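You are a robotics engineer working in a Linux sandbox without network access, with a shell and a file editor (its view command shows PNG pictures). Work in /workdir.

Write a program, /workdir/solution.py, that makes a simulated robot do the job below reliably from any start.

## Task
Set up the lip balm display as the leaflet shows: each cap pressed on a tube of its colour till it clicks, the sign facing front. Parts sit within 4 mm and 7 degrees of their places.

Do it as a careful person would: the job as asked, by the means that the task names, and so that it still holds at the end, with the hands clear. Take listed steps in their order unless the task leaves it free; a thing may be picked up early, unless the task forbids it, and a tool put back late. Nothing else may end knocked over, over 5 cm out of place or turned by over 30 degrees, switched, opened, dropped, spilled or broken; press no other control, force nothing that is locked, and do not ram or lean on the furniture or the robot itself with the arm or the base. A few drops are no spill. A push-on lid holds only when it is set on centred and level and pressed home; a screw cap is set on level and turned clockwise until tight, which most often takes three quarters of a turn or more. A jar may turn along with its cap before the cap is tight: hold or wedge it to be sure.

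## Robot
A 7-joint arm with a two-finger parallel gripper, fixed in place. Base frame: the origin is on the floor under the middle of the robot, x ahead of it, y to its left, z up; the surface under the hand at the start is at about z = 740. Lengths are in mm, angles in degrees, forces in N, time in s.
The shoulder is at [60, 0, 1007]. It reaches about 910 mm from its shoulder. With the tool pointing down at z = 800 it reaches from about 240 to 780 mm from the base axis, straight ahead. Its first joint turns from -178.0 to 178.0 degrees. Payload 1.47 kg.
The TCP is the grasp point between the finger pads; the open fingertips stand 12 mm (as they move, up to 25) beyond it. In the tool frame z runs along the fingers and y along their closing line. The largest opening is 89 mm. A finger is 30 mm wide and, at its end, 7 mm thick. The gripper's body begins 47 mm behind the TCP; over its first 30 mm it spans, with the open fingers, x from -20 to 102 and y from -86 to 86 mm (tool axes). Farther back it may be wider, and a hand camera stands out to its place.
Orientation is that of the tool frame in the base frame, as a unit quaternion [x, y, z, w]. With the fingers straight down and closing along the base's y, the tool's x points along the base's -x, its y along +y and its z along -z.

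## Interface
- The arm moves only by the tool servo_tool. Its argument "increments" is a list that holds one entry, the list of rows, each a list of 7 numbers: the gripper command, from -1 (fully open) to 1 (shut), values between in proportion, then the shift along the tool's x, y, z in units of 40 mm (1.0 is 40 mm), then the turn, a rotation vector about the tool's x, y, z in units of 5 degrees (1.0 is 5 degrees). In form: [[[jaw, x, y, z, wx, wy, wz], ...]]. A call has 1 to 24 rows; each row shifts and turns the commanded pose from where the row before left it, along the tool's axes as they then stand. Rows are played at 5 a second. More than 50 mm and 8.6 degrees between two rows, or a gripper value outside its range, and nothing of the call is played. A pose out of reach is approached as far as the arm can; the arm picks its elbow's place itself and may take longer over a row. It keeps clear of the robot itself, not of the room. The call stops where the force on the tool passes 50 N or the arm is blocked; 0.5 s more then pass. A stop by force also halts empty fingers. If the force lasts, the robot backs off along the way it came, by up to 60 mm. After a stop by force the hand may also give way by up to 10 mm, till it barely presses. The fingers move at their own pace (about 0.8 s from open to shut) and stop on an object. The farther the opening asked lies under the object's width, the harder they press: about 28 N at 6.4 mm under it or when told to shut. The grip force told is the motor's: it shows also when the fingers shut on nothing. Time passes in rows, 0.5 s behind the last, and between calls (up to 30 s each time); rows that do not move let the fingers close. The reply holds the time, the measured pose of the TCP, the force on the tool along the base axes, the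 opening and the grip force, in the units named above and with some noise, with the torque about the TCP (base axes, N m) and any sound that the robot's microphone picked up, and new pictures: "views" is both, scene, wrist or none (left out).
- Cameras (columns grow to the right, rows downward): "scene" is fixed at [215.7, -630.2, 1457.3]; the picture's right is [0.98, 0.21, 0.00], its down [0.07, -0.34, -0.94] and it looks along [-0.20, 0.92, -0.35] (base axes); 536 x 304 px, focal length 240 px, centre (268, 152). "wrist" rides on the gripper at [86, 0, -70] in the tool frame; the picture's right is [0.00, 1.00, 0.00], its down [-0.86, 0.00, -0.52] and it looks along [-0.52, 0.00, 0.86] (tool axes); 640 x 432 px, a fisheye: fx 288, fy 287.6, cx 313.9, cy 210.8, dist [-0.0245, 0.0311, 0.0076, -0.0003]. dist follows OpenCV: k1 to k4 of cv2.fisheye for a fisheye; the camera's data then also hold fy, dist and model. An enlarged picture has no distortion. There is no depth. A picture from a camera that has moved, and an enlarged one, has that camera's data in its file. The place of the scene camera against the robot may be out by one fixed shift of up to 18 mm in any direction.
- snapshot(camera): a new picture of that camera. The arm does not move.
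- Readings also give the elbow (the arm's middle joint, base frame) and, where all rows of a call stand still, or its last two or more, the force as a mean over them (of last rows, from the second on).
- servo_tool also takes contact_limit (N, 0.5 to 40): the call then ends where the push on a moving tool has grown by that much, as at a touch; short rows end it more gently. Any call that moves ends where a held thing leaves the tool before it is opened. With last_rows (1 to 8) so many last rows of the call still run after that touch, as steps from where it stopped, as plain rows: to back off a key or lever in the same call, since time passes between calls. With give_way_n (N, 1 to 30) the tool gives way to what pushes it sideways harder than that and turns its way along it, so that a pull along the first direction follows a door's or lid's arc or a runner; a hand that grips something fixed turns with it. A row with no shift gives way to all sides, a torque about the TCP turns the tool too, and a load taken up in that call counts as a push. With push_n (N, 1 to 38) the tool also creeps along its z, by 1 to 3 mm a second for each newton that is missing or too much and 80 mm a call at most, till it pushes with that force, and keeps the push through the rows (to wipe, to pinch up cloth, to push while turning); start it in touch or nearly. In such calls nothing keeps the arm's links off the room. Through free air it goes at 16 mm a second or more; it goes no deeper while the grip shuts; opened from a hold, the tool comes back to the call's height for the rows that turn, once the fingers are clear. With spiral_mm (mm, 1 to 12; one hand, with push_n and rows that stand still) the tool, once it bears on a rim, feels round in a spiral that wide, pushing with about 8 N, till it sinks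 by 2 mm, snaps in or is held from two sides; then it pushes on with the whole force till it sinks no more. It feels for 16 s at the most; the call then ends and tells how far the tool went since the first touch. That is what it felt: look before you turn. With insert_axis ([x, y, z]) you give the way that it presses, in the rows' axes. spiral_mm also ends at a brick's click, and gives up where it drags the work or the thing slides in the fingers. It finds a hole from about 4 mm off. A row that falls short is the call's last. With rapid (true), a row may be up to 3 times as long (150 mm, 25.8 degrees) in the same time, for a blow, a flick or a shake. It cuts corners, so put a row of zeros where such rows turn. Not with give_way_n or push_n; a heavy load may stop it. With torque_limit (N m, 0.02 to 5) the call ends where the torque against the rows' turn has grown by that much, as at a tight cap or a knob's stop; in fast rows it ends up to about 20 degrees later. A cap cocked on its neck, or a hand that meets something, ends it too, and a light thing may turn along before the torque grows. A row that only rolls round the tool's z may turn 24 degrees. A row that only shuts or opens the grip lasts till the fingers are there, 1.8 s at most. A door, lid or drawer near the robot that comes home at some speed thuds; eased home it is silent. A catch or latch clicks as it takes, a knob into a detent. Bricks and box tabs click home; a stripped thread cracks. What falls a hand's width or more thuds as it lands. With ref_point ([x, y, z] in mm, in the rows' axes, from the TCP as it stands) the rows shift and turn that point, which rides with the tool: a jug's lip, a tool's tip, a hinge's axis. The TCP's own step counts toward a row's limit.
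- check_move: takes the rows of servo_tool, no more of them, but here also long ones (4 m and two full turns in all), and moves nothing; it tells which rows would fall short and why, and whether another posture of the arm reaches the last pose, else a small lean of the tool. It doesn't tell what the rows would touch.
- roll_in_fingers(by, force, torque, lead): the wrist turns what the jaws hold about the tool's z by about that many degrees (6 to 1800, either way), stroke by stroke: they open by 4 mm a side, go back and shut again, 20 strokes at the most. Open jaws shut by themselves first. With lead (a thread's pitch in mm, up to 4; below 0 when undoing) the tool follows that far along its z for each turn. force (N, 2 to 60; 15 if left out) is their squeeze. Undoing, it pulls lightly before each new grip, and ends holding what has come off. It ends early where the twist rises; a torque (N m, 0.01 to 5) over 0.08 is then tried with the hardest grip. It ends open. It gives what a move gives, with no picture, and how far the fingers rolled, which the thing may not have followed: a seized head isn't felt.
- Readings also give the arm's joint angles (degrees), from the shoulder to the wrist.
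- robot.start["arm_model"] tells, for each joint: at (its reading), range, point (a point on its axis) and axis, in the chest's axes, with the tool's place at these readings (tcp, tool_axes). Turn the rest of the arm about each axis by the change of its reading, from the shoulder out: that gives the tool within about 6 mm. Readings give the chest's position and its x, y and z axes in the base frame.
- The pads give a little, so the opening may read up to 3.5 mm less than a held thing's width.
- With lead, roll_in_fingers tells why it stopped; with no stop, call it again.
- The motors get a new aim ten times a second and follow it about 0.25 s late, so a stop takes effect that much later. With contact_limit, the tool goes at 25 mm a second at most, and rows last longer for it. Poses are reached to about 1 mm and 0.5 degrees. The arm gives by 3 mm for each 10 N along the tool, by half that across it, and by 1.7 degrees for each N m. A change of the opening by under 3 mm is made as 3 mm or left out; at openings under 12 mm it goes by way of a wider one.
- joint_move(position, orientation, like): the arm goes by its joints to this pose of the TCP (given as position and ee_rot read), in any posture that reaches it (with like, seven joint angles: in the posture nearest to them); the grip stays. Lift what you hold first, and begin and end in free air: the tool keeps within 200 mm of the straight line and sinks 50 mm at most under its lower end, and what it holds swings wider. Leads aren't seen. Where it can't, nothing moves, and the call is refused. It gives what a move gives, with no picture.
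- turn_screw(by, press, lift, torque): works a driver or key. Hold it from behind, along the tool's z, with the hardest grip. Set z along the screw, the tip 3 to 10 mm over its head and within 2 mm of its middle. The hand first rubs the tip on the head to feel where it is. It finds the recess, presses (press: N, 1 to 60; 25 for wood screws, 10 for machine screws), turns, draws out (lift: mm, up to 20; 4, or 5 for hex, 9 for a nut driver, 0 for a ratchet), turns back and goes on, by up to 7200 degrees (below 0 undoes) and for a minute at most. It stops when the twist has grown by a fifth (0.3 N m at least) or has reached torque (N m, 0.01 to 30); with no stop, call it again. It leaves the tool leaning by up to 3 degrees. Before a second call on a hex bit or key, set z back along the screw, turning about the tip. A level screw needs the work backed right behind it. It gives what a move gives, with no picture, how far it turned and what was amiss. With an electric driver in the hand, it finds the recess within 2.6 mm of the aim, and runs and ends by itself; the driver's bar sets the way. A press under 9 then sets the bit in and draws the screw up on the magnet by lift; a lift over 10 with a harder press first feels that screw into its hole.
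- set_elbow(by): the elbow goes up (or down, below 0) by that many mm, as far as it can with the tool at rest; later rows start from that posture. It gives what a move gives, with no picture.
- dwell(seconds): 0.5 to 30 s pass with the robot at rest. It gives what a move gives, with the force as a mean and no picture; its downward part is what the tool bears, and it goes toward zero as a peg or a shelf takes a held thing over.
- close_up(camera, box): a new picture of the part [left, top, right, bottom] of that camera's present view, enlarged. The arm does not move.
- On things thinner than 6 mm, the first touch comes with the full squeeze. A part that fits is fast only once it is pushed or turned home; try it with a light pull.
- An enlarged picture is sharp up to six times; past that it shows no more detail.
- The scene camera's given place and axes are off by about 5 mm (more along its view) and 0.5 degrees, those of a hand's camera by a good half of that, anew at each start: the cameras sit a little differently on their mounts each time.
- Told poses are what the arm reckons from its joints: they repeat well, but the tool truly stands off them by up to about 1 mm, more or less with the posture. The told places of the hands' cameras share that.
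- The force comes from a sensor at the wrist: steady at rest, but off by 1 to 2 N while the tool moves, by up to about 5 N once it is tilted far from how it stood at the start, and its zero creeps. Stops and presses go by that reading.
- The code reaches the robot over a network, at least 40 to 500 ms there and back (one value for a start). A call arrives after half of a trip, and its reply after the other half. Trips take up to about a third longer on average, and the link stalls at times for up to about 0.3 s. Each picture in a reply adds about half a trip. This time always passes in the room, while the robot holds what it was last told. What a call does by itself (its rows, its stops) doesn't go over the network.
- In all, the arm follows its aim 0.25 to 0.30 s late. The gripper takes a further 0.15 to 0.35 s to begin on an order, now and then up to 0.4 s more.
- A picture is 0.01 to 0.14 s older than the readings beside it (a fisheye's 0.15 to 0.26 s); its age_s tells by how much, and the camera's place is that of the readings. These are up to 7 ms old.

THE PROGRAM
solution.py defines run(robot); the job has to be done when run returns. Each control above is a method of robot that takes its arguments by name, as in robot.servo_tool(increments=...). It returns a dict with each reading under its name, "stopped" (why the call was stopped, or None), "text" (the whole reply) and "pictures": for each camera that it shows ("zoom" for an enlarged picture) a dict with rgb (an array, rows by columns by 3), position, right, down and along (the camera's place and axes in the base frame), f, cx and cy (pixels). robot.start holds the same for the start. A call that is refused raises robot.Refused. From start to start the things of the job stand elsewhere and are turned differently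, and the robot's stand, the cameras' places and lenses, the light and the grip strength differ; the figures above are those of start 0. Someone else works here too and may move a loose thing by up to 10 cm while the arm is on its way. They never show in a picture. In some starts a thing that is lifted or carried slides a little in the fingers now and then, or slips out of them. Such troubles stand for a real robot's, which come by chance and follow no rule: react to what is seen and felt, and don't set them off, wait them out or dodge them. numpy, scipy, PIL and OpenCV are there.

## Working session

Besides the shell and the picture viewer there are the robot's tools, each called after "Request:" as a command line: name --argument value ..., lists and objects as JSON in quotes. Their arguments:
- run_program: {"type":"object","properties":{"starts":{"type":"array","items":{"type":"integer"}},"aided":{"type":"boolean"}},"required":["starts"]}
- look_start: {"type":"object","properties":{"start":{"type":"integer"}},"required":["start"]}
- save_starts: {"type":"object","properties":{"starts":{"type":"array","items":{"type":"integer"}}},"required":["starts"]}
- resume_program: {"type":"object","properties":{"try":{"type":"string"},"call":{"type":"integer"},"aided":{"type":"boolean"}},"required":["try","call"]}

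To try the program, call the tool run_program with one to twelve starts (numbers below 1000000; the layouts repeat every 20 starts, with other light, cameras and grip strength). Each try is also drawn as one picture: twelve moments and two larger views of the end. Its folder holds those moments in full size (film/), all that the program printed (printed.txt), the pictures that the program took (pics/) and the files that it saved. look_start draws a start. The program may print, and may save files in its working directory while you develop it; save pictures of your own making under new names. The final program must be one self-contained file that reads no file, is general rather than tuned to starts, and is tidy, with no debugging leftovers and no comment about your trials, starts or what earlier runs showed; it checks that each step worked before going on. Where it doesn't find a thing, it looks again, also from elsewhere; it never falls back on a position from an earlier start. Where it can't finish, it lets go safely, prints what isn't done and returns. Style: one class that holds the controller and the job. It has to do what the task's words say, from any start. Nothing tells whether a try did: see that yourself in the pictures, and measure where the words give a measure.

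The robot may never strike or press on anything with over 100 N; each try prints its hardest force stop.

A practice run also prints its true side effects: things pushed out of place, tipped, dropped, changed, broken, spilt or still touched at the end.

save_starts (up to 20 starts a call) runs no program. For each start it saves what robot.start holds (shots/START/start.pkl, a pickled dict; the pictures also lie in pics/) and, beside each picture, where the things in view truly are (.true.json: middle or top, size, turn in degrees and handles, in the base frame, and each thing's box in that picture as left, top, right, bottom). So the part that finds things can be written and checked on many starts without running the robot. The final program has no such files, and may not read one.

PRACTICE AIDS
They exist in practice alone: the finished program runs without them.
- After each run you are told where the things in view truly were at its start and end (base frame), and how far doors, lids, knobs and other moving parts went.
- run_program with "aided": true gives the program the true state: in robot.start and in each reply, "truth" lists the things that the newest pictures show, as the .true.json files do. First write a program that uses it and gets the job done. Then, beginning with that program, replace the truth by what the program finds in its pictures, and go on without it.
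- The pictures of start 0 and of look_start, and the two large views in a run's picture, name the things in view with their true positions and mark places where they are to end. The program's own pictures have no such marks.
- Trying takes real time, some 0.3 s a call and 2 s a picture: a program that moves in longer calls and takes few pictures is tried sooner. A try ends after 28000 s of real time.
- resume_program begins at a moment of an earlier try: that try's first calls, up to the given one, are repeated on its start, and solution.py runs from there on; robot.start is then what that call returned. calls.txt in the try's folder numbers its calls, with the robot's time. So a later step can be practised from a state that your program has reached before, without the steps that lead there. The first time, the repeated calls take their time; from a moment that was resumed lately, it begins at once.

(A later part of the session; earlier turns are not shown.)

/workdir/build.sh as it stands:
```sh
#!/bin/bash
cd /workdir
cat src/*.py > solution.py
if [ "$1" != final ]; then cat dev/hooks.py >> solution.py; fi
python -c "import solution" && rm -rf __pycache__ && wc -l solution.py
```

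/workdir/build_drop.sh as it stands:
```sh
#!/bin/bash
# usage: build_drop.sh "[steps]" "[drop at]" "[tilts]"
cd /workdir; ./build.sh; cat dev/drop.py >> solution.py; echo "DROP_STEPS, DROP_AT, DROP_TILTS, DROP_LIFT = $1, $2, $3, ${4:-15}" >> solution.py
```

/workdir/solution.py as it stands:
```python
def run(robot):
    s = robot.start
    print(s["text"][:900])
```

View /workdir/dev/out.png

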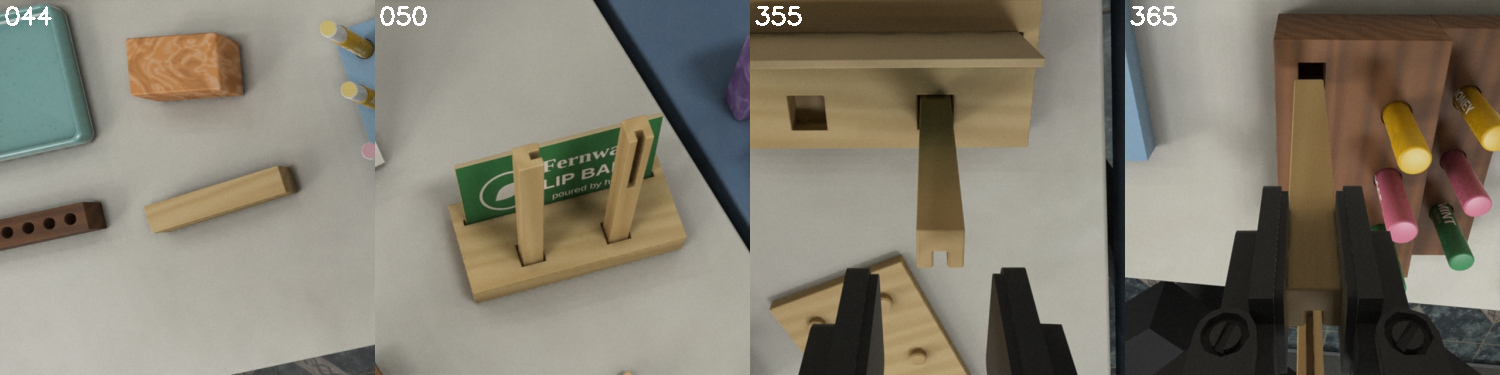

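```bash
cd /workdir && ./build_drop.sh "[0,3,12]" "[0,3,12]" "[0,20]" && cp -r src /tmp/src_v10
```

```text
2027 solution.py
```

Request:
run_program --starts '[153,154,155,156]' --aided true

```text
start 153: the program ran to its end; ended at 1404 s after 644 calls; force stops 0; side effects: none; picture: runs/080_start153/film.png
truly, at the start (base frame, mm): display stand middle [491.0, -98.0, 766.0], turned 167.0 degrees; mint lip balm middle [538.0, 86.0, 776.0], turned -127.0 degrees; rose lip balm middle [474.0, 109.0, 776.0], turned -102.0 degrees; honey lip balm middle [565.0, 148.0, 776.0], turned -77.0 degrees; mint lip balm middle [492.0, 66.0, 776.0], turned -52.0 degrees; rose lip balm middle [584.0, 106.0, 776.0], turned -27.0 degrees; honey lip balm middle [520.0, 128.0, 776.0], turned -2.0 degrees; sign post middle [514.0, -269.0, 806.0], turned -81.0 degrees; sign post middle [524.0, -328.0, 806.0], turned -171.0 degrees; display sign middle [555.0, -293.0, 781.0], turned -81.0 degrees; balm cap middle [312.0, -264.0, 757.0], turned 88.0 degrees; balm cap middle [411.0, -313.0, 757.0], turned 88.0 degrees; balm cap middle [361.0, -312.0, 757.0], turned 88.0 degrees; balm cap middle [430.0, -253.0, 757.0], turned 28.0 degrees; balm cap middle [362.0, -266.0, 757.0], turned 88.0 degrees; balm cap middle [311.0, -310.0, 757.0], turned 88.0 degrees
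truly, at the end (base frame, mm): display stand middle [491.0, -98.0, 766.0], turned 167.0 degrees; mint lip balm middle [538.0, 86.0, 776.0], turned -127.0 degrees; rose lip balm middle [474.0, 109.0, 776.0], turned -102.0 degrees; honey lip balm middle [565.0, 148.0, 776.0], turned -77.0 degrees; mint lip balm middle [534.0, -110.0, 803.0], turned -23.0 degrees; rose lip balm middle [584.0, 106.0, 776.0], turned -27.0 degrees; honey lip balm middle [520.0, 128.0, 776.0], turned -2.0 degrees; sign post middle [546.0, -163.0, 824.0], turned 167.0 degrees; sign post middle [524.0, -328.0, 806.0], turned -171.0 degrees; display sign middle [555.0, -293.0, 781.0], turned -81.0 degrees; balm cap middle [534.0, -110.0, 830.0], turned -37.0 degrees; balm cap middle [411.0, -313.0, 757.0], turned 88.0 degrees; balm cap middle [361.0, -312.0, 757.0], turned 88.0 degrees; balm cap middle [556.0, 60.0, 749.0], turned 167.0 degrees; balm cap middle [362.0, -266.0, 757.0], turned 88.0 degrees; balm cap middle [311.0, -310.0, 757.0], turned 88.0 degrees
mint tube of the back row: dropped on purpose
mint cap of the back row: dropped on purpose
mint cap of the back row: the cap can't be gripped for its place
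left post: dropped on purpose

start 154: the program ran to its end; ended at 1605 s after 549 calls; force stops 0; side effects: none; picture: runs/080_start154/film.png
truly, at the start (base frame, mm): display stand middle [460.0, 266.0, 766.0], turned -178.0 degrees; mint lip balm middle [271.0, 321.0, 776.0], turned -123.0 degrees; rose lip balm middle [205.0, 340.0, 776.0], turned -98.0 degrees; honey lip balm middle [294.0, 385.0, 776.0], turned -73.0 degrees; mint lip balm middle [226.0, 299.0, 776.0], turned -48.0 degrees; rose lip balm middle [315.0, 344.0, 776.0], turned -23.0 degrees; honey lip balm middle [250.0, 362.0, 776.0], turned 2.0 degrees; sign post middle [643.0, 176.0, 806.0], turned -55.0 degrees; sign post middle [677.0, 126.0, 806.0], turned -145.0 degrees; display sign middle [690.0, 172.0, 781.0], turned -55.0 degrees; balm cap middle [491.0, 7.0, 757.0], turned 152.0 degrees; balm cap middle [579.0, 73.0, 757.0], turned 152.0 degrees; balm cap middle [555.0, 29.0, 757.0], turned 152.0 degrees; balm cap middle [551.0, 84.0, 757.0], turned -25.0 degrees; balm cap middle [515.0, 51.0, 757.0], turned 152.0 degrees; balm cap middle [531.0, -15.0, 757.0], turned 152.0 degrees
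truly, at the end (base frame, mm): display stand middle [460.0, 266.0, 766.0], turned -178.0 degrees; mint lip balm middle [271.0, 321.0, 776.0], turned -123.0 degrees; rose lip balm middle [206.0, 339.0, 776.0], turned -98.0 degrees; honey lip balm middle [295.0, 385.0, 776.0], turned -73.0 degrees; mint lip balm middle [506.0, 265.0, 803.0], turned -31.0 degrees; rose lip balm middle [316.0, 344.0, 776.0], turned -23.0 degrees; honey lip balm middle [250.0, 362.0, 776.0], turned 2.0 degrees; sign post middle [542.0, 178.0, 747.0], turned -128.0 degrees; sign post middle [530.0, 218.0, 824.0], turned -178.0 degrees; display sign middle [690.0, 172.0, 781.0], turned -56.0 degrees; balm cap middle [506.0, 265.0, 830.0], turned -142.0 degrees; balm cap middle [579.0, 73.0, 757.0], turned 151.0 degrees; balm cap middle [555.0, 29.0, 757.0], turned 151.0 degrees; balm cap middle [550.0, 84.0, 757.0], turned -25.0 degrees; balm cap middle [514.0, 51.0, 757.0], turned 151.0 degrees; balm cap middle [531.0, -15.0, 757.0], turned 152.0 degrees
mint tube of the back row: dropped on purpose
mint cap of the back row: dropped on purpose
left post: dropped on purpose
left post: the post is not where it was
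left post: the post is not where it was

start 155: the program ran to its end; ended at 837 s after 379 calls; force stops 0; side effects: none; picture: runs/080_start155/film.png
truly, at the start (base frame, mm): display stand middle [372.0, 245.0, 766.0], turned 129.0 degrees; mint lip balm middle [281.0, 426.0, 776.0], turned -136.0 degrees; rose lip balm middle [221.0, 458.0, 776.0], turned -111.0 degrees; honey lip balm middle [318.0, 482.0, 776.0], turned -86.0 degrees; mint lip balm middle [233.0, 413.0, 776.0], turned -61.0 degrees; rose lip balm middle [329.0, 438.0, 776.0], turned -36.0 degrees; honey lip balm middle [270.0, 470.0, 776.0], turned -11.0 degrees; sign post middle [544.0, 315.0, 806.0], turned -46.0 degrees; sign post middle [586.0, 272.0, 806.0], turned -136.0 degrees; display sign middle [592.0, 319.0, 781.0], turned -46.0 degrees; balm cap middle [510.0, 103.0, 757.0], turned 20.0 degrees; balm cap middle [596.0, 147.0, 757.0], turned 143.0 degrees; balm cap middle [566.0, 107.0, 757.0], turned 143.0 degrees; balm cap middle [559.0, 175.0, 757.0], turned 143.0 degrees; balm cap middle [529.0, 135.0, 757.0], turned 143.0 degrees; balm cap middle [555.0, 72.0, 757.0], turned -125.0 degrees
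truly, at the end (base frame, mm): display stand middle [372.0, 245.0, 766.0], turned 129.0 degrees; mint lip balm middle [281.0, 426.0, 776.0], turned -136.0 degrees; honey lip balm middle [318.0, 482.0, 776.0], turned -86.0 degrees; mint lip balm middle [399.0, 209.0, 803.0], turned -124.0 degrees; rose lip balm middle [329.0, 438.0, 776.0], turned -36.0 degrees; sign post middle [376.0, 161.0, 824.0], turned 129.0 degrees; sign post middle [586.0, 272.0, 806.0], turned -136.0 degrees; display sign middle [592.0, 319.0, 781.0], turned -46.0 degrees; balm cap middle [558.0, 230.0, 748.0], turned 97.0 degrees; balm cap middle [596.0, 147.0, 757.0], turned 143.0 degrees; balm cap middle [566.0, 107.0, 757.0], turned 143.0 degrees; balm cap middle [399.0, 209.0, 830.0], turned 169.0 degrees; balm cap middle [529.0, 135.0, 757.0], turned 143.0 degrees; balm cap middle [555.0, 72.0, 757.0], turned -125.0 degrees; cap board middle [547.0, 121.0, 746.0], turned -37.0 degrees; sign holder middle [577.0, 304.0, 749.0], turned -46.0 degrees
mint tube of the back row: dropped on purpose
mint cap of the back row: dropped on purpose
mint cap of the back row: the fingers met something on the way to the cap
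mint cap of the back row: the fingers met something on the way to the cap
left post: dropped on purpose

start 156: the program ran to its end; ended at 1136 s after 476 calls; force stops 0; side effects: none; picture: runs/080_start156/film.png
truly, at the start (base frame, mm): display stand middle [465.0, 179.0, 766.0], turned -43.0 degrees; mint lip balm middle [401.0, 429.0, 776.0], turned -128.0 degrees; rose lip balm middle [337.0, 453.0, 776.0], turned -103.0 degrees; honey lip balm middle [429.0, 491.0, 776.0], turned -78.0 degrees; mint lip balm middle [354.0, 410.0, 776.0], turned -53.0 degrees; rose lip balm middle [447.0, 448.0, 776.0], turned -28.0 degrees; honey lip balm middle [383.0, 472.0, 776.0], turned -3.0 degrees; sign post middle [711.0, 211.0, 806.0], turned -51.0 degrees; sign post middle [749.0, 165.0, 806.0], turned -141.0 degrees; display sign middle [758.0, 211.0, 781.0], turned -51.0 degrees; balm cap middle [574.0, 13.0, 757.0], turned 29.0 degrees; balm cap middle [647.0, 11.0, 757.0], turned 16.0 degrees; balm cap middle [605.0, 62.0, 757.0], turned 135.0 degrees; balm cap middle [603.0, -6.0, 757.0], turned 135.0 degrees; pale rail middle [198.0, 502.0, 747.0], turned -40.0 degrees; oat soap middle [283.0, 587.0, 753.0], turned -53.0 degrees
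truly, at the end (base frame, mm): display stand middle [465.0, 179.0, 766.0], turned -43.0 degrees; mint lip balm middle [401.0, 429.0, 776.0], turned -128.0 degrees; rose lip balm middle [337.0, 453.0, 776.0], turned -103.0 degrees; honey lip balm middle [429.0, 491.0, 776.0], turned -78.0 degrees; mint lip balm middle [434.0, 212.0, 803.0], turned 177.0 degrees; rose lip balm middle [447.0, 448.0, 776.0], turned -28.0 degrees; honey lip balm middle [383.0, 472.0, 776.0], turned -3.0 degrees; sign post middle [450.0, 262.0, 824.0], turned -43.0 degrees; sign post middle [749.0, 165.0, 806.0], turned -141.0 degrees; display sign middle [758.0, 211.0, 781.0], turned -51.0 degrees; balm cap middle [434.0, 212.0, 830.0], turned -112.0 degrees; balm cap middle [673.0, 66.0, 757.0], turned 135.0 degrees; balm cap middle [646.0, 12.0, 757.0], turned 15.0 degrees; balm cap middle [641.0, 98.0, 757.0], turned 135.0 degrees; balm cap middle [605.0, 63.0, 757.0], turned 135.0 degrees; balm cap middle [603.0, -5.0, 757.0], turned 135.0 degrees
mint tube of the back row: dropped on purpose
mint cap of the back row: dropped on purpose
left post: dropped on purpose
```

```bash
cd /workdir && awk '/DROPPED post/{f=1} f' runs/080_start154/log.txt | grep -v "loc v[0-9]* \(tube\|cap\|block\|board\|rack\|stand\|sign\)" | grep -v "> unwind" | cut -c1-190 | head -90
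```

```text
[ 427.0]     DROPPED post [582.5 225.3 829. ] yaw -163.9 lean 19.6
[ 427.0]     !! dropped on purpose
[ 427.0]   !! dropped on purpose
[ 427.0] > get_clear call 249
[ 432.5] > do_step left post  call 253
[ 432.5]   > find_stand call 253
[ 439.4]   > inspect left post call 256
[ 439.4]     loc v118 post  [529.6 218.8 762. ] yaw -178.3 lean 0.0 q 0.00 
[ 439.4]   > take_stock call 257
[ 442.8]     loc v127 post  [677.4 126.4 744. ] yaw -146.6 lean 0.0 q 0.97 err [0.4 0.4 0.5] tilt 0 yaw -146.0
[ 442.8]     loc v127 post  [661.3 132.2 744. ] yaw 172.3 lean 0.0 q 0.33 err [-15.7   6.2   0.5] tilt 0 yaw -146.0
[ 442.8]     loc v127 post  [692.6 121.6 740. ] yaw -155.9 lean 0.0 q 0.29 
[ 442.8]     loc v128 post  [  0.   0. 740.] yaw 0.0 lean 0.0 q 0.00 
[ 442.8]     loc v121 post  [532.6 114.  744. ] yaw 151.1 lean 0.0 q 0.37 err [ -9.4 -64.   59.5] tilt 90 yaw -128.0
[ 442.8]     loc v121 post  [522.7 120.2 740. ] yaw 156.5 lean 0.0 q 0.27 
[ 442.8]     loc v129 post  [139.3 483.6 744. ] yaw 42.6 lean 0.0 q 0.34 err [-402.7  305.6   59.5] tilt 90 yaw -128.0
[ 442.8]     loc v129 post  [165.8 462.1 740. ] yaw -32.9 lean 0.0 q 0.30 err [-376.2  284.1   55.5] tilt 90 yaw -128.0
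[ 463.9]     loc v134 post  [691.7 129.7 744. ] yaw -90.8 lean 0.0 q 0.40 err [14.7  3.7  0.5] tilt 0 yaw -146.0
[ 463.9]     loc v134 post  [600.5 198.5 740. ] yaw 126.8 lean 0.0 q 0.23 
[ 463.9]     loc v135 post  [692.3 128.9 744. ] yaw -96.6 lean 0.0 q 0.45 err [15.3  2.9  0.5] tilt 0 yaw -146.0
[ 463.9]     loc v135 post  [562.4 177.2 740. ] yaw 176.4 lean 0.0 q 0.30 
[ 463.9]     loc v136 post  [  0.   0. 740.] yaw 0.0 lean 0.0 q 0.00 
[ 463.9]     loc v137 post  [522.8 119.8 740. ] yaw -33.4 lean 0.0 q 0.19 
[ 463.9]     loc v138 post  [  0.   0. 740.] yaw 0.0 lean 0.0 q 0.00 
[ 463.9]     loc v139 post  [168.8 461.7 740. ] yaw 48.0 lean 0.0 q 0.00 
[ 463.9]     loc v135 post  [514.5 175.2 747. ] yaw 98.5 lean 90.0 q 0.32 err [34.3  6.5  0. ] tilt 90 yaw -128.0
[ 463.9]     loc v135 post  [531.4 165.8 755. ] yaw 100.5 lean 90.0 q 0.29 
[ 463.9]     loc v135 post  [632.7 225.  765. ] yaw 119.6 lean 90.0 q 0.62 err [ -9.   47.4 -41. ] tilt 0 yaw -146.0
[ 463.9]     loc v135 post  [600.5 188.5 744.5] yaw -173.9 lean 42.5 q 0.56 err [17.1  2.  43.6] tilt 90 yaw -128.0
[ 463.9]     loc v135 post  [600.2 188.5 744.5] yaw -173.5 lean 36.1 q 0.60 err [22.2  2.5 48. ] tilt 90 yaw -128.0
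[ 463.9]     loc v135 post  [514.5 175.2 747. ] yaw 98.5 lean 90.0 q 0.32 err [34.3  6.5  0. ] tilt 90 yaw -128.0
[ 463.9]     loc v135 post  [531.4 165.8 755. ] yaw 100.5 lean 90.0 q 0.29 
[ 463.9]     loc v135 post  [670.4  99.  765. ] yaw -41.9 lean 90.0 q 0.41 err [-39.2  26.4 -41. ] tilt 0 yaw -146.0
[ 463.9]     loc v135 post  [600.5 188.5 744.5] yaw -173.9 lean 42.5 q 0.56 err [17.1  2.  43.6] tilt 90 yaw -128.0
[ 463.9]     loc v135 post  [600.2 188.5 744.5] yaw -173.5 lean 36.1 q 0.60 err [22.2  2.5 48. ] tilt 90 yaw -128.0
[ 463.9]     loc v135 post  [522.4 176.5 747. ] yaw 90.2 lean 90.0 q 0.37 err [42.2  7.7  0. ] tilt 90 yaw -128.0
[ 463.9]     loc v135 post  [531.4 165.8 755. ] yaw 100.5 lean 90.0 q 0.29 
[ 463.9]     loc v135 post  [670.4  99.  765. ] yaw -41.9 lean 90.0 q 0.41 err [-39.2  26.4 -41. ] tilt 0 yaw -146.0
[ 463.9]     loc v135 post  [600.5 188.5 744.5] yaw -173.9 lean 42.5 q 0.56 err [17.1  2.  43.6] tilt 90 yaw -128.0
[ 463.9]     loc v135 post  [600.2 188.5 744.5] yaw -173.5 lean 36.1 q 0.60 err [22.2  2.5 48. ] tilt 90 yaw -128.0
[ 463.9]     loc v137 post  [569.4 -30.5 747. ] yaw 117.4 lean 90.0 q 0.26 
[ 463.9]     loc v137 post  [546.  -16.4 755. ] yaw 56.4 lean 90.0 q 0.39 err [  15.7 -132.9    8. ] tilt 90 yaw -128.0
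[ 463.9]     loc v137 post  [599.6  79.8 744.8] yaw 150.8 lean 41.8 q 0.58 err [ 20.3 -79.8  44.4] tilt 90 yaw -128.0
[ 463.9]     loc v137 post  [602.7  78.2 744.9] yaw 150.1 lean 48.0 q 0.59 err [ 19.2 -78.9  39.7] tilt 90 yaw -128.0
[ 463.9]     loc v136 post  [546.7 400.3 747. ] yaw 105.7 lean 90.0 q 0.06 
[ 463.9]     loc v136 post  [-62.5   0.  777. ] yaw 0.0 lean 90.0 q 0.00 
[ 463.9]     loc v136 post  [749.2 538.4 788.3] yaw -8.5 lean 122.8 q 0.34 err [158.5 340.7   7.4] tilt 90 yaw -128.0
[ 463.9]     loc v136 post  [736.8 538.7 798.4] yaw -34.1 lean 128.7 q 0.33 err [149.4 342.9  12.4] tilt 90 yaw -128.0
[ 463.9]     loc v138 post  [-62.5   0.  747. ] yaw 0.0 lean 90.0 q 0.00 
[ 463.9]     loc v138 post  [712.6 361.5 837.3] yaw -160.3 lean 138.8 q 0.38 err [ 74.9 247.8 -15.7] tilt 0 yaw -146.0
[ 463.9]     loc v138 post  [713.2 361.9 838.6] yaw -158.7 lean 139.7 q 0.55 err [ 74.7 247.9 -15.1] tilt 0 yaw -146.0
[ 463.9]     loc v136 post  [669.8 507.4 837. ] yaw -164.2 lean 137.5 q 0.54 err [168.5 340.5  43.9] tilt 90 yaw -128.0
[ 463.9]     loc v136 post  [669.8 507.3 836.8] yaw -164.4 lean 137.4 q 0.54 err [168.7 340.2  43.8] tilt 90 yaw -128.0
[ 463.9]     loc v139 post  [146.4 413.  747. ] yaw 64.0 lean 90.0 q 0.00 
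[ 463.9]     loc v139 post  [203.3 426.2 791.3] yaw -44.0 lean 111.0 q 0.00 
[ 503.5]     loc v141 post  [691.4 129.2 744. ] yaw -98.7 lean 0.0 q 0.30 
[ 503.5]     loc v141 post  [600.5 173.3 740. ] yaw -55.7 lean 0.0 q 0.22 
[ 503.5]     loc v142 post  [659.7 140.6 744. ] yaw -81.5 lean 0.0 q 0.42 err [-17.3  14.6   0.5] tilt 0 yaw -146.0
[ 503.5]     loc v142 post  [564.7 174.5 740. ] yaw 98.8 lean 0.0 q 0.24 
[ 503.5]     loc v143 post  [  0.   0. 740.] yaw 0.0 lean 0.0 q 0.00 
[ 503.5]     loc v144 post  [  0.   0. 740.] yaw 0.0 lean 0.0 q 0.00 
[ 503.5]     loc v142 post  [519.1 175.2 747. ] yaw -75.7 lean 90.0 q 0.65 err [38.9  6.4  0. ] tilt 90 yaw -128.0
[ 503.5]     loc v142 post  [502.8 133.2 755. ] yaw -120.3 lean 90.0 q 0.24 
[ 503.5]     loc v142 post  [635.3 222.4 765. ] yaw 62.4 lean 90.0 q 0.46 err [ -6.4  44.8 -41. ] tilt 0 yaw -146.0
[ 503.5]     loc v142 post  [642.  182.1 744.8] yaw -24.4 lean 65.4 q 0.55 err [  5.2  16.  -35.2] tilt 0 yaw -146.0
[ 503.5]     loc v142 post  [644.2 183.7 743.7] yaw 35.2 lean 65.4 q 0.69 err [  7.2  17.3 -36.3] tilt 0 yaw -146.0
[ 503.5]     loc v146 post  [519.  175.4 747. ] yaw 173.0 lean 90.0 q 0.51 err [38.8  6.6 -0. ] tilt 90 yaw -128.0
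[ 503.5]     loc v146 post  [538.6 204.2 765. ] yaw 4.9 lean 90.0 q 0.13 
[ 503.5]     loc v146 post  [547.5 159.3 854.7] yaw -151.9 lean 152.2 q 0.44 err [31.4 -5.4 52.4] tilt 90 yaw -128.0
[ 503.5]     loc v146 post  [535.6 157.6 846.9] yaw -178.5 lean 145.3 q 0.67 err [25.5 -4.6 48.5] tilt 90 yaw -128.0
[ 503.5]     loc v142 post  [585.4 276.6 747. ] yaw -59.2 lean 90.0 q 0.40 err [76.2 45.4  0. ] tilt 90 yaw -128.0
[ 503.5]     loc v142 post  [502.8 133.2 755. ] yaw -120.3 lean 90.0 q 0.24 
[ 503.5]     loc v142 post  [635.3 222.4 765. ] yaw 62.4 lean 90.0 q 0.46 err [ -6.4  44.8 -41. ] tilt 0 yaw -146.0
[ 503.5]     loc v142 post  [642.  182.1 744.8] yaw -24.4 lean 65.4 q 0.55 err [  5.2  16.  -35.2] tilt 0 yaw -146.0
[ 503.5]     loc v142 post  [644.2 183.7 743.7] yaw 35.2 lean 65.4 q 0.69 err [  7.2  17.3 -36.3] tilt 0 yaw -146.0
[ 503.5]     loc v143 post  [517.9 162.3 747. ] yaw 93.9 lean 90.0 q 0.30 
[ 503.5]     loc v143 post  [536.9 121.3 755. ] yaw -109.1 lean 90.0 q 0.45 err [ -35.  -111.5    8. ] tilt 90 yaw -128.0
[ 503.5]     loc v143 post  [482.3  13.7 791.3] yaw -125.8 lean 107.3 q 0.44 err [ -32.8 -111.    25.7] tilt 90 yaw -128.0
[ 503.5]     loc v143 post  [479.9  12.7 781.3] yaw -164.2 lean 102.8 q 0.67 err [ -34.1 -111.2   20.5] tilt 90 yaw -128.0
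[ 503.5]     loc v144 post  [-62.5   0.  747. ] yaw 0.0 lean 90.0 q 0.00 
[ 503.5]     loc v144 post  [665.4 406.4 791.4] yaw 171.9 lean 96.9 q 0.38 err [ 30.9 235.2 -22.1] tilt 0 yaw -146.0
[ 503.5]     loc v144 post  [664.8 407.  778.3] yaw -146.0 lean 90.9 q 0.00 
[ 560.8]     loc v148 post  [683.9 162.  744. ] yaw 34.0 lean 0.0 q 0.44 err [ 6.9 36.   0.5] tilt 0 yaw -146.0
[ 560.8]     loc v148 post  [693.9  79.7 740. ] yaw -65.4 lean 0.0 q 0.11 
[ 560.8]     loc v148 post  [683.9 162.  744. ] yaw 33.9 lean 0.0 q 0.46 err [ 6.9 36.   0.5] tilt 0 yaw -146.0
[ 560.8]     loc v148 post  [600.9 196.7 740. ] yaw -172.9 lean 0.0 q 0.22 
[ 560.8]     loc v149 post  [544.3 128.2 740. ] yaw 145.1 lean 0.0 q 0.21 
[ 560.8]     loc v150 post  [268.2 428.6 740. ] yaw -40.9 lean 0.0 q 0.09 
[ 560.8]     loc v148 post  [525.5 176.5 747. ] yaw -92.2 lean 90.0 q 0.60 err [45.4  7.5 -0. ] tilt 90 yaw -128.0
[ 560.8]     loc v148 post  [632.3  69.3 755. ] yaw 68.7 lean 90.0 q 0.33 err [ 35.7 -78.3   8. ] tilt 90 yaw -128.0
```

```bash
cd /workdir && awk '/DROPPED cap/{f=1} /DROPPED post/{f=0} f' runs/080_start155/log.txt | grep -v "loc v[0-9]* \(tube\|post\|block\|board\|rack\|stand\|sign\|cap rose\|cap honey\)" | grep -v "> unwind" | cut -c1-190 | head -70
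```

```text
[ 236.0]     DROPPED cap [415.7 204.7 870.7] yaw -20.7 lean 20.1
[ 236.0]     !! dropped on purpose
[ 236.0]   !! dropped on purpose
[ 236.0] > get_clear call 111
[ 242.8] > do_step mint cap of the back row  call 115
[ 242.8]   > find_stand call 115
[ 250.2]   > inspect mint cap of the back row call 118
[ 250.2]     loc v51 cap mint [403.4 210.6 821. ] yaw 129.2 lean 0.1 q 0.33 err [-125.6   75.6   73. ] tilt 0 yaw 143.0
[ 250.2]   > take_stock call 119
[ 252.8]     loc v53 cap mint [553.4 228.4 740. ] yaw 0.1 lean 0.0 q 0.50 err [-4.6 -1.6  1. ] tilt 90 yaw 97.0
[ 252.8]     loc v53 cap mint [565.8 229.4 740. ] yaw -2.5 lean 0.0 q 0.37 err [ 7.8 -0.6  1. ] tilt 90 yaw 97.0
[ 252.8]     loc v53 cap mint [559.1 174.  748. ] yaw -6.2 lean 0.0 q 0.87 err [ 0.1 -1.  -0. ] tilt 0 yaw 143.0
[ 252.8]     loc v53 cap mint [575.  171.9 748. ] yaw 0.0 lean 0.0 q 0.00 
[ 252.8]     loc v53 cap mint [574.8 162.5 740. ] yaw -0.0 lean 0.0 q 0.09 
[ 252.8]     loc v54 cap mint [275.  457.6 760. ] yaw 0.0 lean 0.0 q 0.14 
[ 252.8]     loc v56 cap mint [580.5 349.2 748. ] yaw -0.0 lean 0.0 q 0.40 err [ 22.5 119.2   9. ] tilt 90 yaw 97.0
[ 252.8]     loc v56 cap mint [565.1 369.  740. ] yaw -0.0 lean 0.0 q 0.37 err [  7.1 139.    1. ] tilt 90 yaw 97.0
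[ 252.8]     loc v53 cap mint [610.4 317.2 748. ] yaw -0.0 lean 0.0 q 0.44 err [52.4 87.2  9. ] tilt 90 yaw 97.0
[ 252.8]     loc v53 cap mint [602.7 317.6 748. ] yaw 0.0 lean 0.0 q 0.45 err [44.7 87.6  9. ] tilt 90 yaw 97.0
[ 252.8]     loc v53 cap mint [602.  317.4 748. ] yaw -2.5 lean 0.0 q 0.44 err [44.  87.4  9. ] tilt 90 yaw 97.0
[ 252.8]     loc v53 cap mint [613.3 321.6 740. ] yaw -1.1 lean 0.0 q 0.45 err [55.3 91.6  1. ] tilt 90 yaw 97.0
[ 252.8]     loc v57 cap mint [532.1 570.8 748. ] yaw -0.0 lean 0.0 q 0.29 
[ 252.8]     loc v57 cap mint [522.1 607.1 740. ] yaw -0.9 lean 0.0 q 0.37 err [-35.9 377.1   1. ] tilt 90 yaw 97.0
[ 252.8]     loc v57 cap mint [478.2 688.1 740. ] yaw -2.9 lean 0.0 q 0.35 err [-79.8 458.1   1. ] tilt 90 yaw 97.0
[ 252.8]     loc v59 cap mint [423.3 678.5 748. ] yaw -0.7 lean 0.0 q 0.33 err [-134.7  448.5    9. ] tilt 90 yaw 97.0
[ 252.8]     loc v59 cap mint [423.6 710.8 740. ] yaw 0.0 lean 0.0 q 0.31 err [-134.4  480.8    1. ] tilt 90 yaw 97.0
[ 272.9]     loc v63 cap mint [559.8 225.  740. ] yaw -0.0 lean 0.0 q 0.44 err [ 1.8 -5.   1. ] tilt 90 yaw 97.0
[ 272.9]     loc v63 cap mint [  0.   0. 748.] yaw 0.0 lean 0.0 q 0.00 
[ 272.9]     loc v63 cap mint [  0.   0. 740.] yaw 0.0 lean 0.0 q 0.00 
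[ 272.9]     loc v64 cap mint [  0.   0. 740.] yaw 0.0 lean 0.0 q 0.00 
[ 272.9]     loc v64 cap mint [269.9 443.5 760. ] yaw 0.0 lean 0.0 q 0.00 
[ 272.9]     loc v65 cap mint [568.4 393.4 740. ] yaw -0.0 lean 0.0 q 0.38 err [ 10.4 163.4   1. ] tilt 90 yaw 97.0
[ 272.9]     loc v65 cap mint [553.  362.5 758. ] yaw 0.0 lean 0.0 q 0.49 err [ -5.  132.5  19. ] tilt 90 yaw 97.0
[ 272.9]     loc v64 cap mint [267.7 445.4 760. ] yaw 0.0 lean 0.0 q 0.00 
[ 272.9]     loc v65 cap mint [613.4 331.6 740. ] yaw 0.1 lean 0.0 q 0.37 err [ 55.4 101.6   1. ] tilt 90 yaw 97.0
[ 272.9]     loc v65 cap mint [607.3 308.5 758. ] yaw -0.0 lean 0.0 q 0.67 err [49.3 78.5 19. ] tilt 90 yaw 97.0
[ 272.9]     loc v65 cap mint [613.4 331.6 740. ] yaw 0.1 lean 0.0 q 0.37 err [ 55.4 101.6   1. ] tilt 90 yaw 97.0
[ 272.9]     loc v65 cap mint [605.6 325.6 758. ] yaw 0.0 lean 0.0 q 0.33 err [47.6 95.6 19. ] tilt 90 yaw 97.0
[ 272.9]     loc v65 cap mint [595.1 337.1 740. ] yaw 0.0 lean 0.0 q 0.46 err [ 37.1 107.1   1. ] tilt 90 yaw 97.0
[ 272.9]     loc v65 cap mint [577.  336.9 758. ] yaw -0.0 lean 0.0 q 0.24 
[ 272.9]     loc v66 cap mint [647.8 298.  740. ] yaw -0.0 lean 0.0 q 0.37 err [89.8 68.   1. ] tilt 90 yaw 97.0
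[ 272.9]     loc v66 cap mint [646.7 284.3 758. ] yaw -0.0 lean 0.0 q 0.42 err [88.7 54.3 19. ] tilt 90 yaw 97.0
[ 272.9]     loc v67 cap mint [507.9 609.2 740. ] yaw -0.0 lean 0.0 q 0.37 err [-50.1 379.2   1. ] tilt 90 yaw 97.0
[ 272.9]     loc v67 cap mint [458.7 698.7 740. ] yaw -3.9 lean 0.0 q 0.41 err [-99.3 468.7   1. ] tilt 90 yaw 97.0
[ 272.9]     loc v67 cap mint [409.5 700.3 740. ] yaw -0.0 lean 0.0 q 0.35 err [-148.5  470.3    1. ] tilt 90 yaw 97.0
[ 272.9]     loc v63 cap mint [567.5 230.7 748. ] yaw -172.1 lean 90.0 q 0.73 err [ 0.6 -0.6  0.1] tilt 90 yaw 97.0
[ 272.9]     loc v63 cap mint [557.3 255.  748.1] yaw 96.8 lean 90.0 q 0.24 
[ 272.9]     loc v63 cap mint [ -9.   0. 748.] yaw 0.0 lean 90.0 q 0.00 
[ 272.9]     loc v63 cap mint [568.9 193.9 756.1] yaw 52.2 lean 90.0 q 0.29 
[ 272.9]     loc v65 cap mint [628.1 315.6 748. ] yaw 129.8 lean 90.0 q 0.59 err [64.4 92.5  0.1] tilt 90 yaw 97.0
[ 272.9]     loc v65 cap mint [568.7 341.8 766.1] yaw -36.0 lean 90.0 q 0.48 err [ 17.2 105.6  18.1] tilt 90 yaw 97.0
[ 272.9]     loc v65 cap mint [572.9 381.7 748. ] yaw 152.5 lean 90.0 q 0.42 err [  7.  155.9   0.1] tilt 90 yaw 97.0
[ 272.9]     loc v65 cap mint [548.2 370.4 766.1] yaw 152.2 lean 90.0 q 0.50 err [ -1.9 136.2  18. ] tilt 90 yaw 97.0
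[ 272.9]     loc v65 cap mint [557.  388.6 748. ] yaw 152.3 lean 90.0 q 0.44 err [  7.  154.4   0. ] tilt 90 yaw 97.0
[ 272.9]     loc v65 cap mint [569.3 343.9 766.1] yaw -19.3 lean 90.0 q 0.30 
[ 272.9]     loc v65 cap mint [580.  355.5 748.1] yaw 122.1 lean 90.0 q 0.31 err [ 26.8 117.9   0.1] tilt 90 yaw 97.0
[ 272.9]     loc v65 cap mint [576.1 343.7 766.1] yaw -44.9 lean 90.0 q 0.42 err [ 24.5 107.3  18.1] tilt 90 yaw 97.0
[ 272.9]     loc v66 cap mint [653.1 298.6 748. ] yaw -58.7 lean 90.0 q 0.52 err [99.8 60.9  0. ] tilt 90 yaw 97.0
[ 272.9]     loc v66 cap mint [653.9 281.3 766.1] yaw 133.5 lean 90.0 q 0.42 err [89.7 57.8 18.1] tilt 90 yaw 97.0
[ 272.9]     loc v66 cap mint [633.5 302.3 748. ] yaw 177.0 lean 90.0 q 0.36 err [84.5 71.8  0. ] tilt 90 yaw 97.0
[ 272.9]     loc v66 cap mint [649.8 276.9 766.1] yaw -59.5 lean 90.0 q 0.38 err [87.2 54.6 18.1] tilt 90 yaw 97.0
[ 272.9]     loc v64 cap mint [ -9.   0. 748.] yaw 0.0 lean 90.0 q 0.00 
[ 272.9]     loc v64 cap mint [262.9 451.3 768. ] yaw -60.0 lean 90.0 q 0.00 
[ 272.9]     loc v64 cap mint [263.2 453.2 768. ] yaw -60.0 lean 90.0 q 0.00 
[ 272.9]     loc v67 cap mint [508.3 618.4 748. ] yaw -88.9 lean 90.0 q 0.42 err [-49.5 379.4   0. ] tilt 90 yaw 97.0
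[ 272.9]     loc v67 cap mint [459.8 708.1 748. ] yaw -106.4 lean 90.0 q 0.56 err [-100.6  469.5    0. ] tilt 90 yaw 97.0
[ 272.9]     loc v67 cap mint [452.4 673.9 748.1] yaw 79.7 lean 90.0 q 0.29 
[ 272.9]     loc v67 cap mint [405.4 714.  748.1] yaw 117.6 lean 90.0 q 0.48 err [-148.4  476.     0.1] tilt 90 yaw 97.0
[ 301.9]     loc v73 cap mint [  0.   0. 770.] yaw 0.0 lean 0.0 q 0.00 
[ 301.9]     loc v73 cap mint [394.8 219.5 792. ] yaw -2.5 lean 0.0 q 0.45 err [-134.2   84.5   44. ] tilt 0 yaw 143.0
```

```bash
cd /workdir && ./build.sh final && wc -l solution.py && ls && cat build.sh && diff solution.py /tmp/final_v9.py | head -150
```

```text
1921 solution.py
1921 solution.py
build.sh
build_drop.sh
dev
log.txt
pics
runs
shots
solution.py
src
start0
#!/bin/bash
cd /workdir
cat src/*.py > solution.py
if [ "$1" != final ]; then cat dev/hooks.py >> solution.py; fi
python -c "import solution" && rm -rf __pycache__ && wc -l solution.py
1308,1309d1307
<             if kind == "sign" and not may_lean:   # it stands on its whole lower edge
<                 part.pose = part.pose @ pose(turn=(0, np.degrees(np.arcsin(part.pose[2, 0])), 0))
1528c1526
<         """Finds how the part sits in the fingers: much as it was taken, or slid down if that fits clearly better."""
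---
>         """Finds how the part sits in the fingers: much as it was taken, or slid down."""
1530c1528
<         place, fits = view.hand @ self.grip.hold, []
---
>         place = view.hand @ self.grip.hold
1536,1537c1534,1536
<             self.grip.hold = inverse(view.hand) @ locate(view, self.held, places, shifts, 1, play, frame)[0]
<             return
---
>             found, quality = locate(view, self.held, places, shifts, 1, play, frame)
>             self.grip.hold = inverse(view.hand) @ found
>             return quality
1539c1538
<         for drops in [np.zeros(1)] + np.array_split(np.arange(2, min(SIZE[self.held.kind][2] / 3, 18), 0.7), 2):
---
>         for drops, play in ((np.arange(0, 12, 0.7), 1.0), (np.zeros(1), 0.1)):
1541,1545c1540,1541
<             found, quality = locate(view, self.held, [place], shifts, 0.7, (1, 0.5, 1 if fits else 0.1, 0.3, 0.3, 0.4), frame, 1)
<             slide = (place - found)[2, 3]
<             if slide > 2 or not fits:
<                 fits.append((quality - 0.04 * (slide > 2) - 0.006 * slide, found))
<             if fits[-1][0] > 0.92:
---
>             found, quality = locate(view, self.held, [place], shifts, 0.7, (1, 0.5, play, 0.3, 0.3, 0.4), frame, 1)
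>             if found[2, 3] < place[2, 3] - 2:
1547c1543,1544
<         self.grip.hold = inverse(view.hand) @ max(fits, key=lambda fit: fit[0])[1]
---
>         self.grip.hold = inverse(view.hand) @ found
>         return quality
1585,1588c1582,1585
<     def find_hole(self, goal, depth, rings):
<         """Tries the held part at goal, then on so many rings round it, till it sinks in; tells if it did. A sign
<         that is held by a corner is tried along the slot, so that it bears only under the fingers."""
<         offsets = np.vstack([np.zeros(3)] + [ring((0, 0, 0), *size)[0] for size in ((0.8, 6), (1.6, 10), (2.4, 12))[:rings]])
---
>     def find_hole(self, goal, depth):
>         """Tries the held part at goal, then at points round it, till it sinks in; tells if it did. A sign that
>         is held by a corner is tried along the slot, so that it bears only under the fingers."""
>         offsets = np.vstack([np.zeros(3), ring((0, 0, 0), 0.8, 6)[0], ring((0, 0, 0), 1.6, 10)[0], ring((0, 0, 0), 2.4, 12)[0]])
1607c1604
<         for rings in (1, 3):   # it looks again before the wide search, as the part may have slid
---
>         for _ in range(2):
1611c1608
<             if self.find_hole(goal, depth, rings):
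---
>             if self.find_hole(goal, depth):
```

Request:
run_program --starts '[157]'

```text
start 157: the program ran to its end; ended at 768 s after 357 calls; force stops 0; side effects: none; picture: runs/081_start157/film.png
truly, at the start (base frame, mm): display stand middle [438.0, -84.0, 766.0], turned 108.0 degrees; mint lip balm middle [543.0, 101.0, 776.0], turned -159.0 degrees; rose lip balm middle [501.0, 155.0, 776.0], turned -134.0 degrees; honey lip balm middle [599.0, 139.0, 776.0], turned -109.0 degrees; mint lip balm middle [493.0, 109.0, 776.0], turned -84.0 degrees; rose lip balm middle [592.0, 93.0, 776.0], turned -59.0 degrees; honey lip balm middle [550.0, 147.0, 776.0], turned -34.0 degrees; sign post middle [542.0, -280.0, 806.0], turned -98.0 degrees; sign post middle [533.0, -340.0, 806.0], turned 172.0 degrees; display sign middle [574.0, -315.0, 781.0], turned -98.0 degrees; balm cap middle [313.0, -246.0, 757.0], turned 59.0 degrees; balm cap middle [407.0, -302.0, 757.0], turned 95.0 degrees; balm cap middle [358.0, -307.0, 757.0], turned 95.0 degrees; balm cap middle [395.0, -243.0, 757.0], turned 49.0 degrees; balm cap middle [353.0, -261.0, 757.0], turned 95.0 degrees; balm cap middle [308.0, -312.0, 757.0], turned 95.0 degrees
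truly, at the end (base frame, mm): display stand middle [438.0, -84.0, 766.0], turned 108.0 degrees; mint lip balm middle [495.0, -112.0, 781.0], turned -159.0 degrees; rose lip balm middle [436.0, -85.0, 803.0], turned 154.0 degrees; honey lip balm middle [468.0, -27.0, 781.0], turned -111.0 degrees; mint lip balm middle [450.0, -127.0, 803.0], turned -141.0 degrees; rose lip balm middle [481.0, -70.0, 781.0], turned -101.0 degrees; honey lip balm middle [423.0, -42.0, 803.0], turned -169.0 degrees; sign post middle [412.0, -164.0, 824.0], turned 108.0 degrees; sign post middle [370.0, -34.0, 824.0], turned -72.0 degrees; display sign middle [391.0, -99.0, 875.0], turned 108.0 degrees; balm cap middle [450.0, -127.0, 831.0], turned 175.0 degrees; balm cap middle [481.0, -70.0, 808.0], turned 149.0 degrees; balm cap middle [468.0, -27.0, 808.0], turned 170.0 degrees; balm cap middle [495.0, -112.0, 808.0], turned 161.0 degrees; balm cap middle [436.0, -85.0, 830.0], turned 92.0 degrees; balm cap middle [423.0, -42.0, 830.0], turned 91.0 degrees
The display is set up.
```

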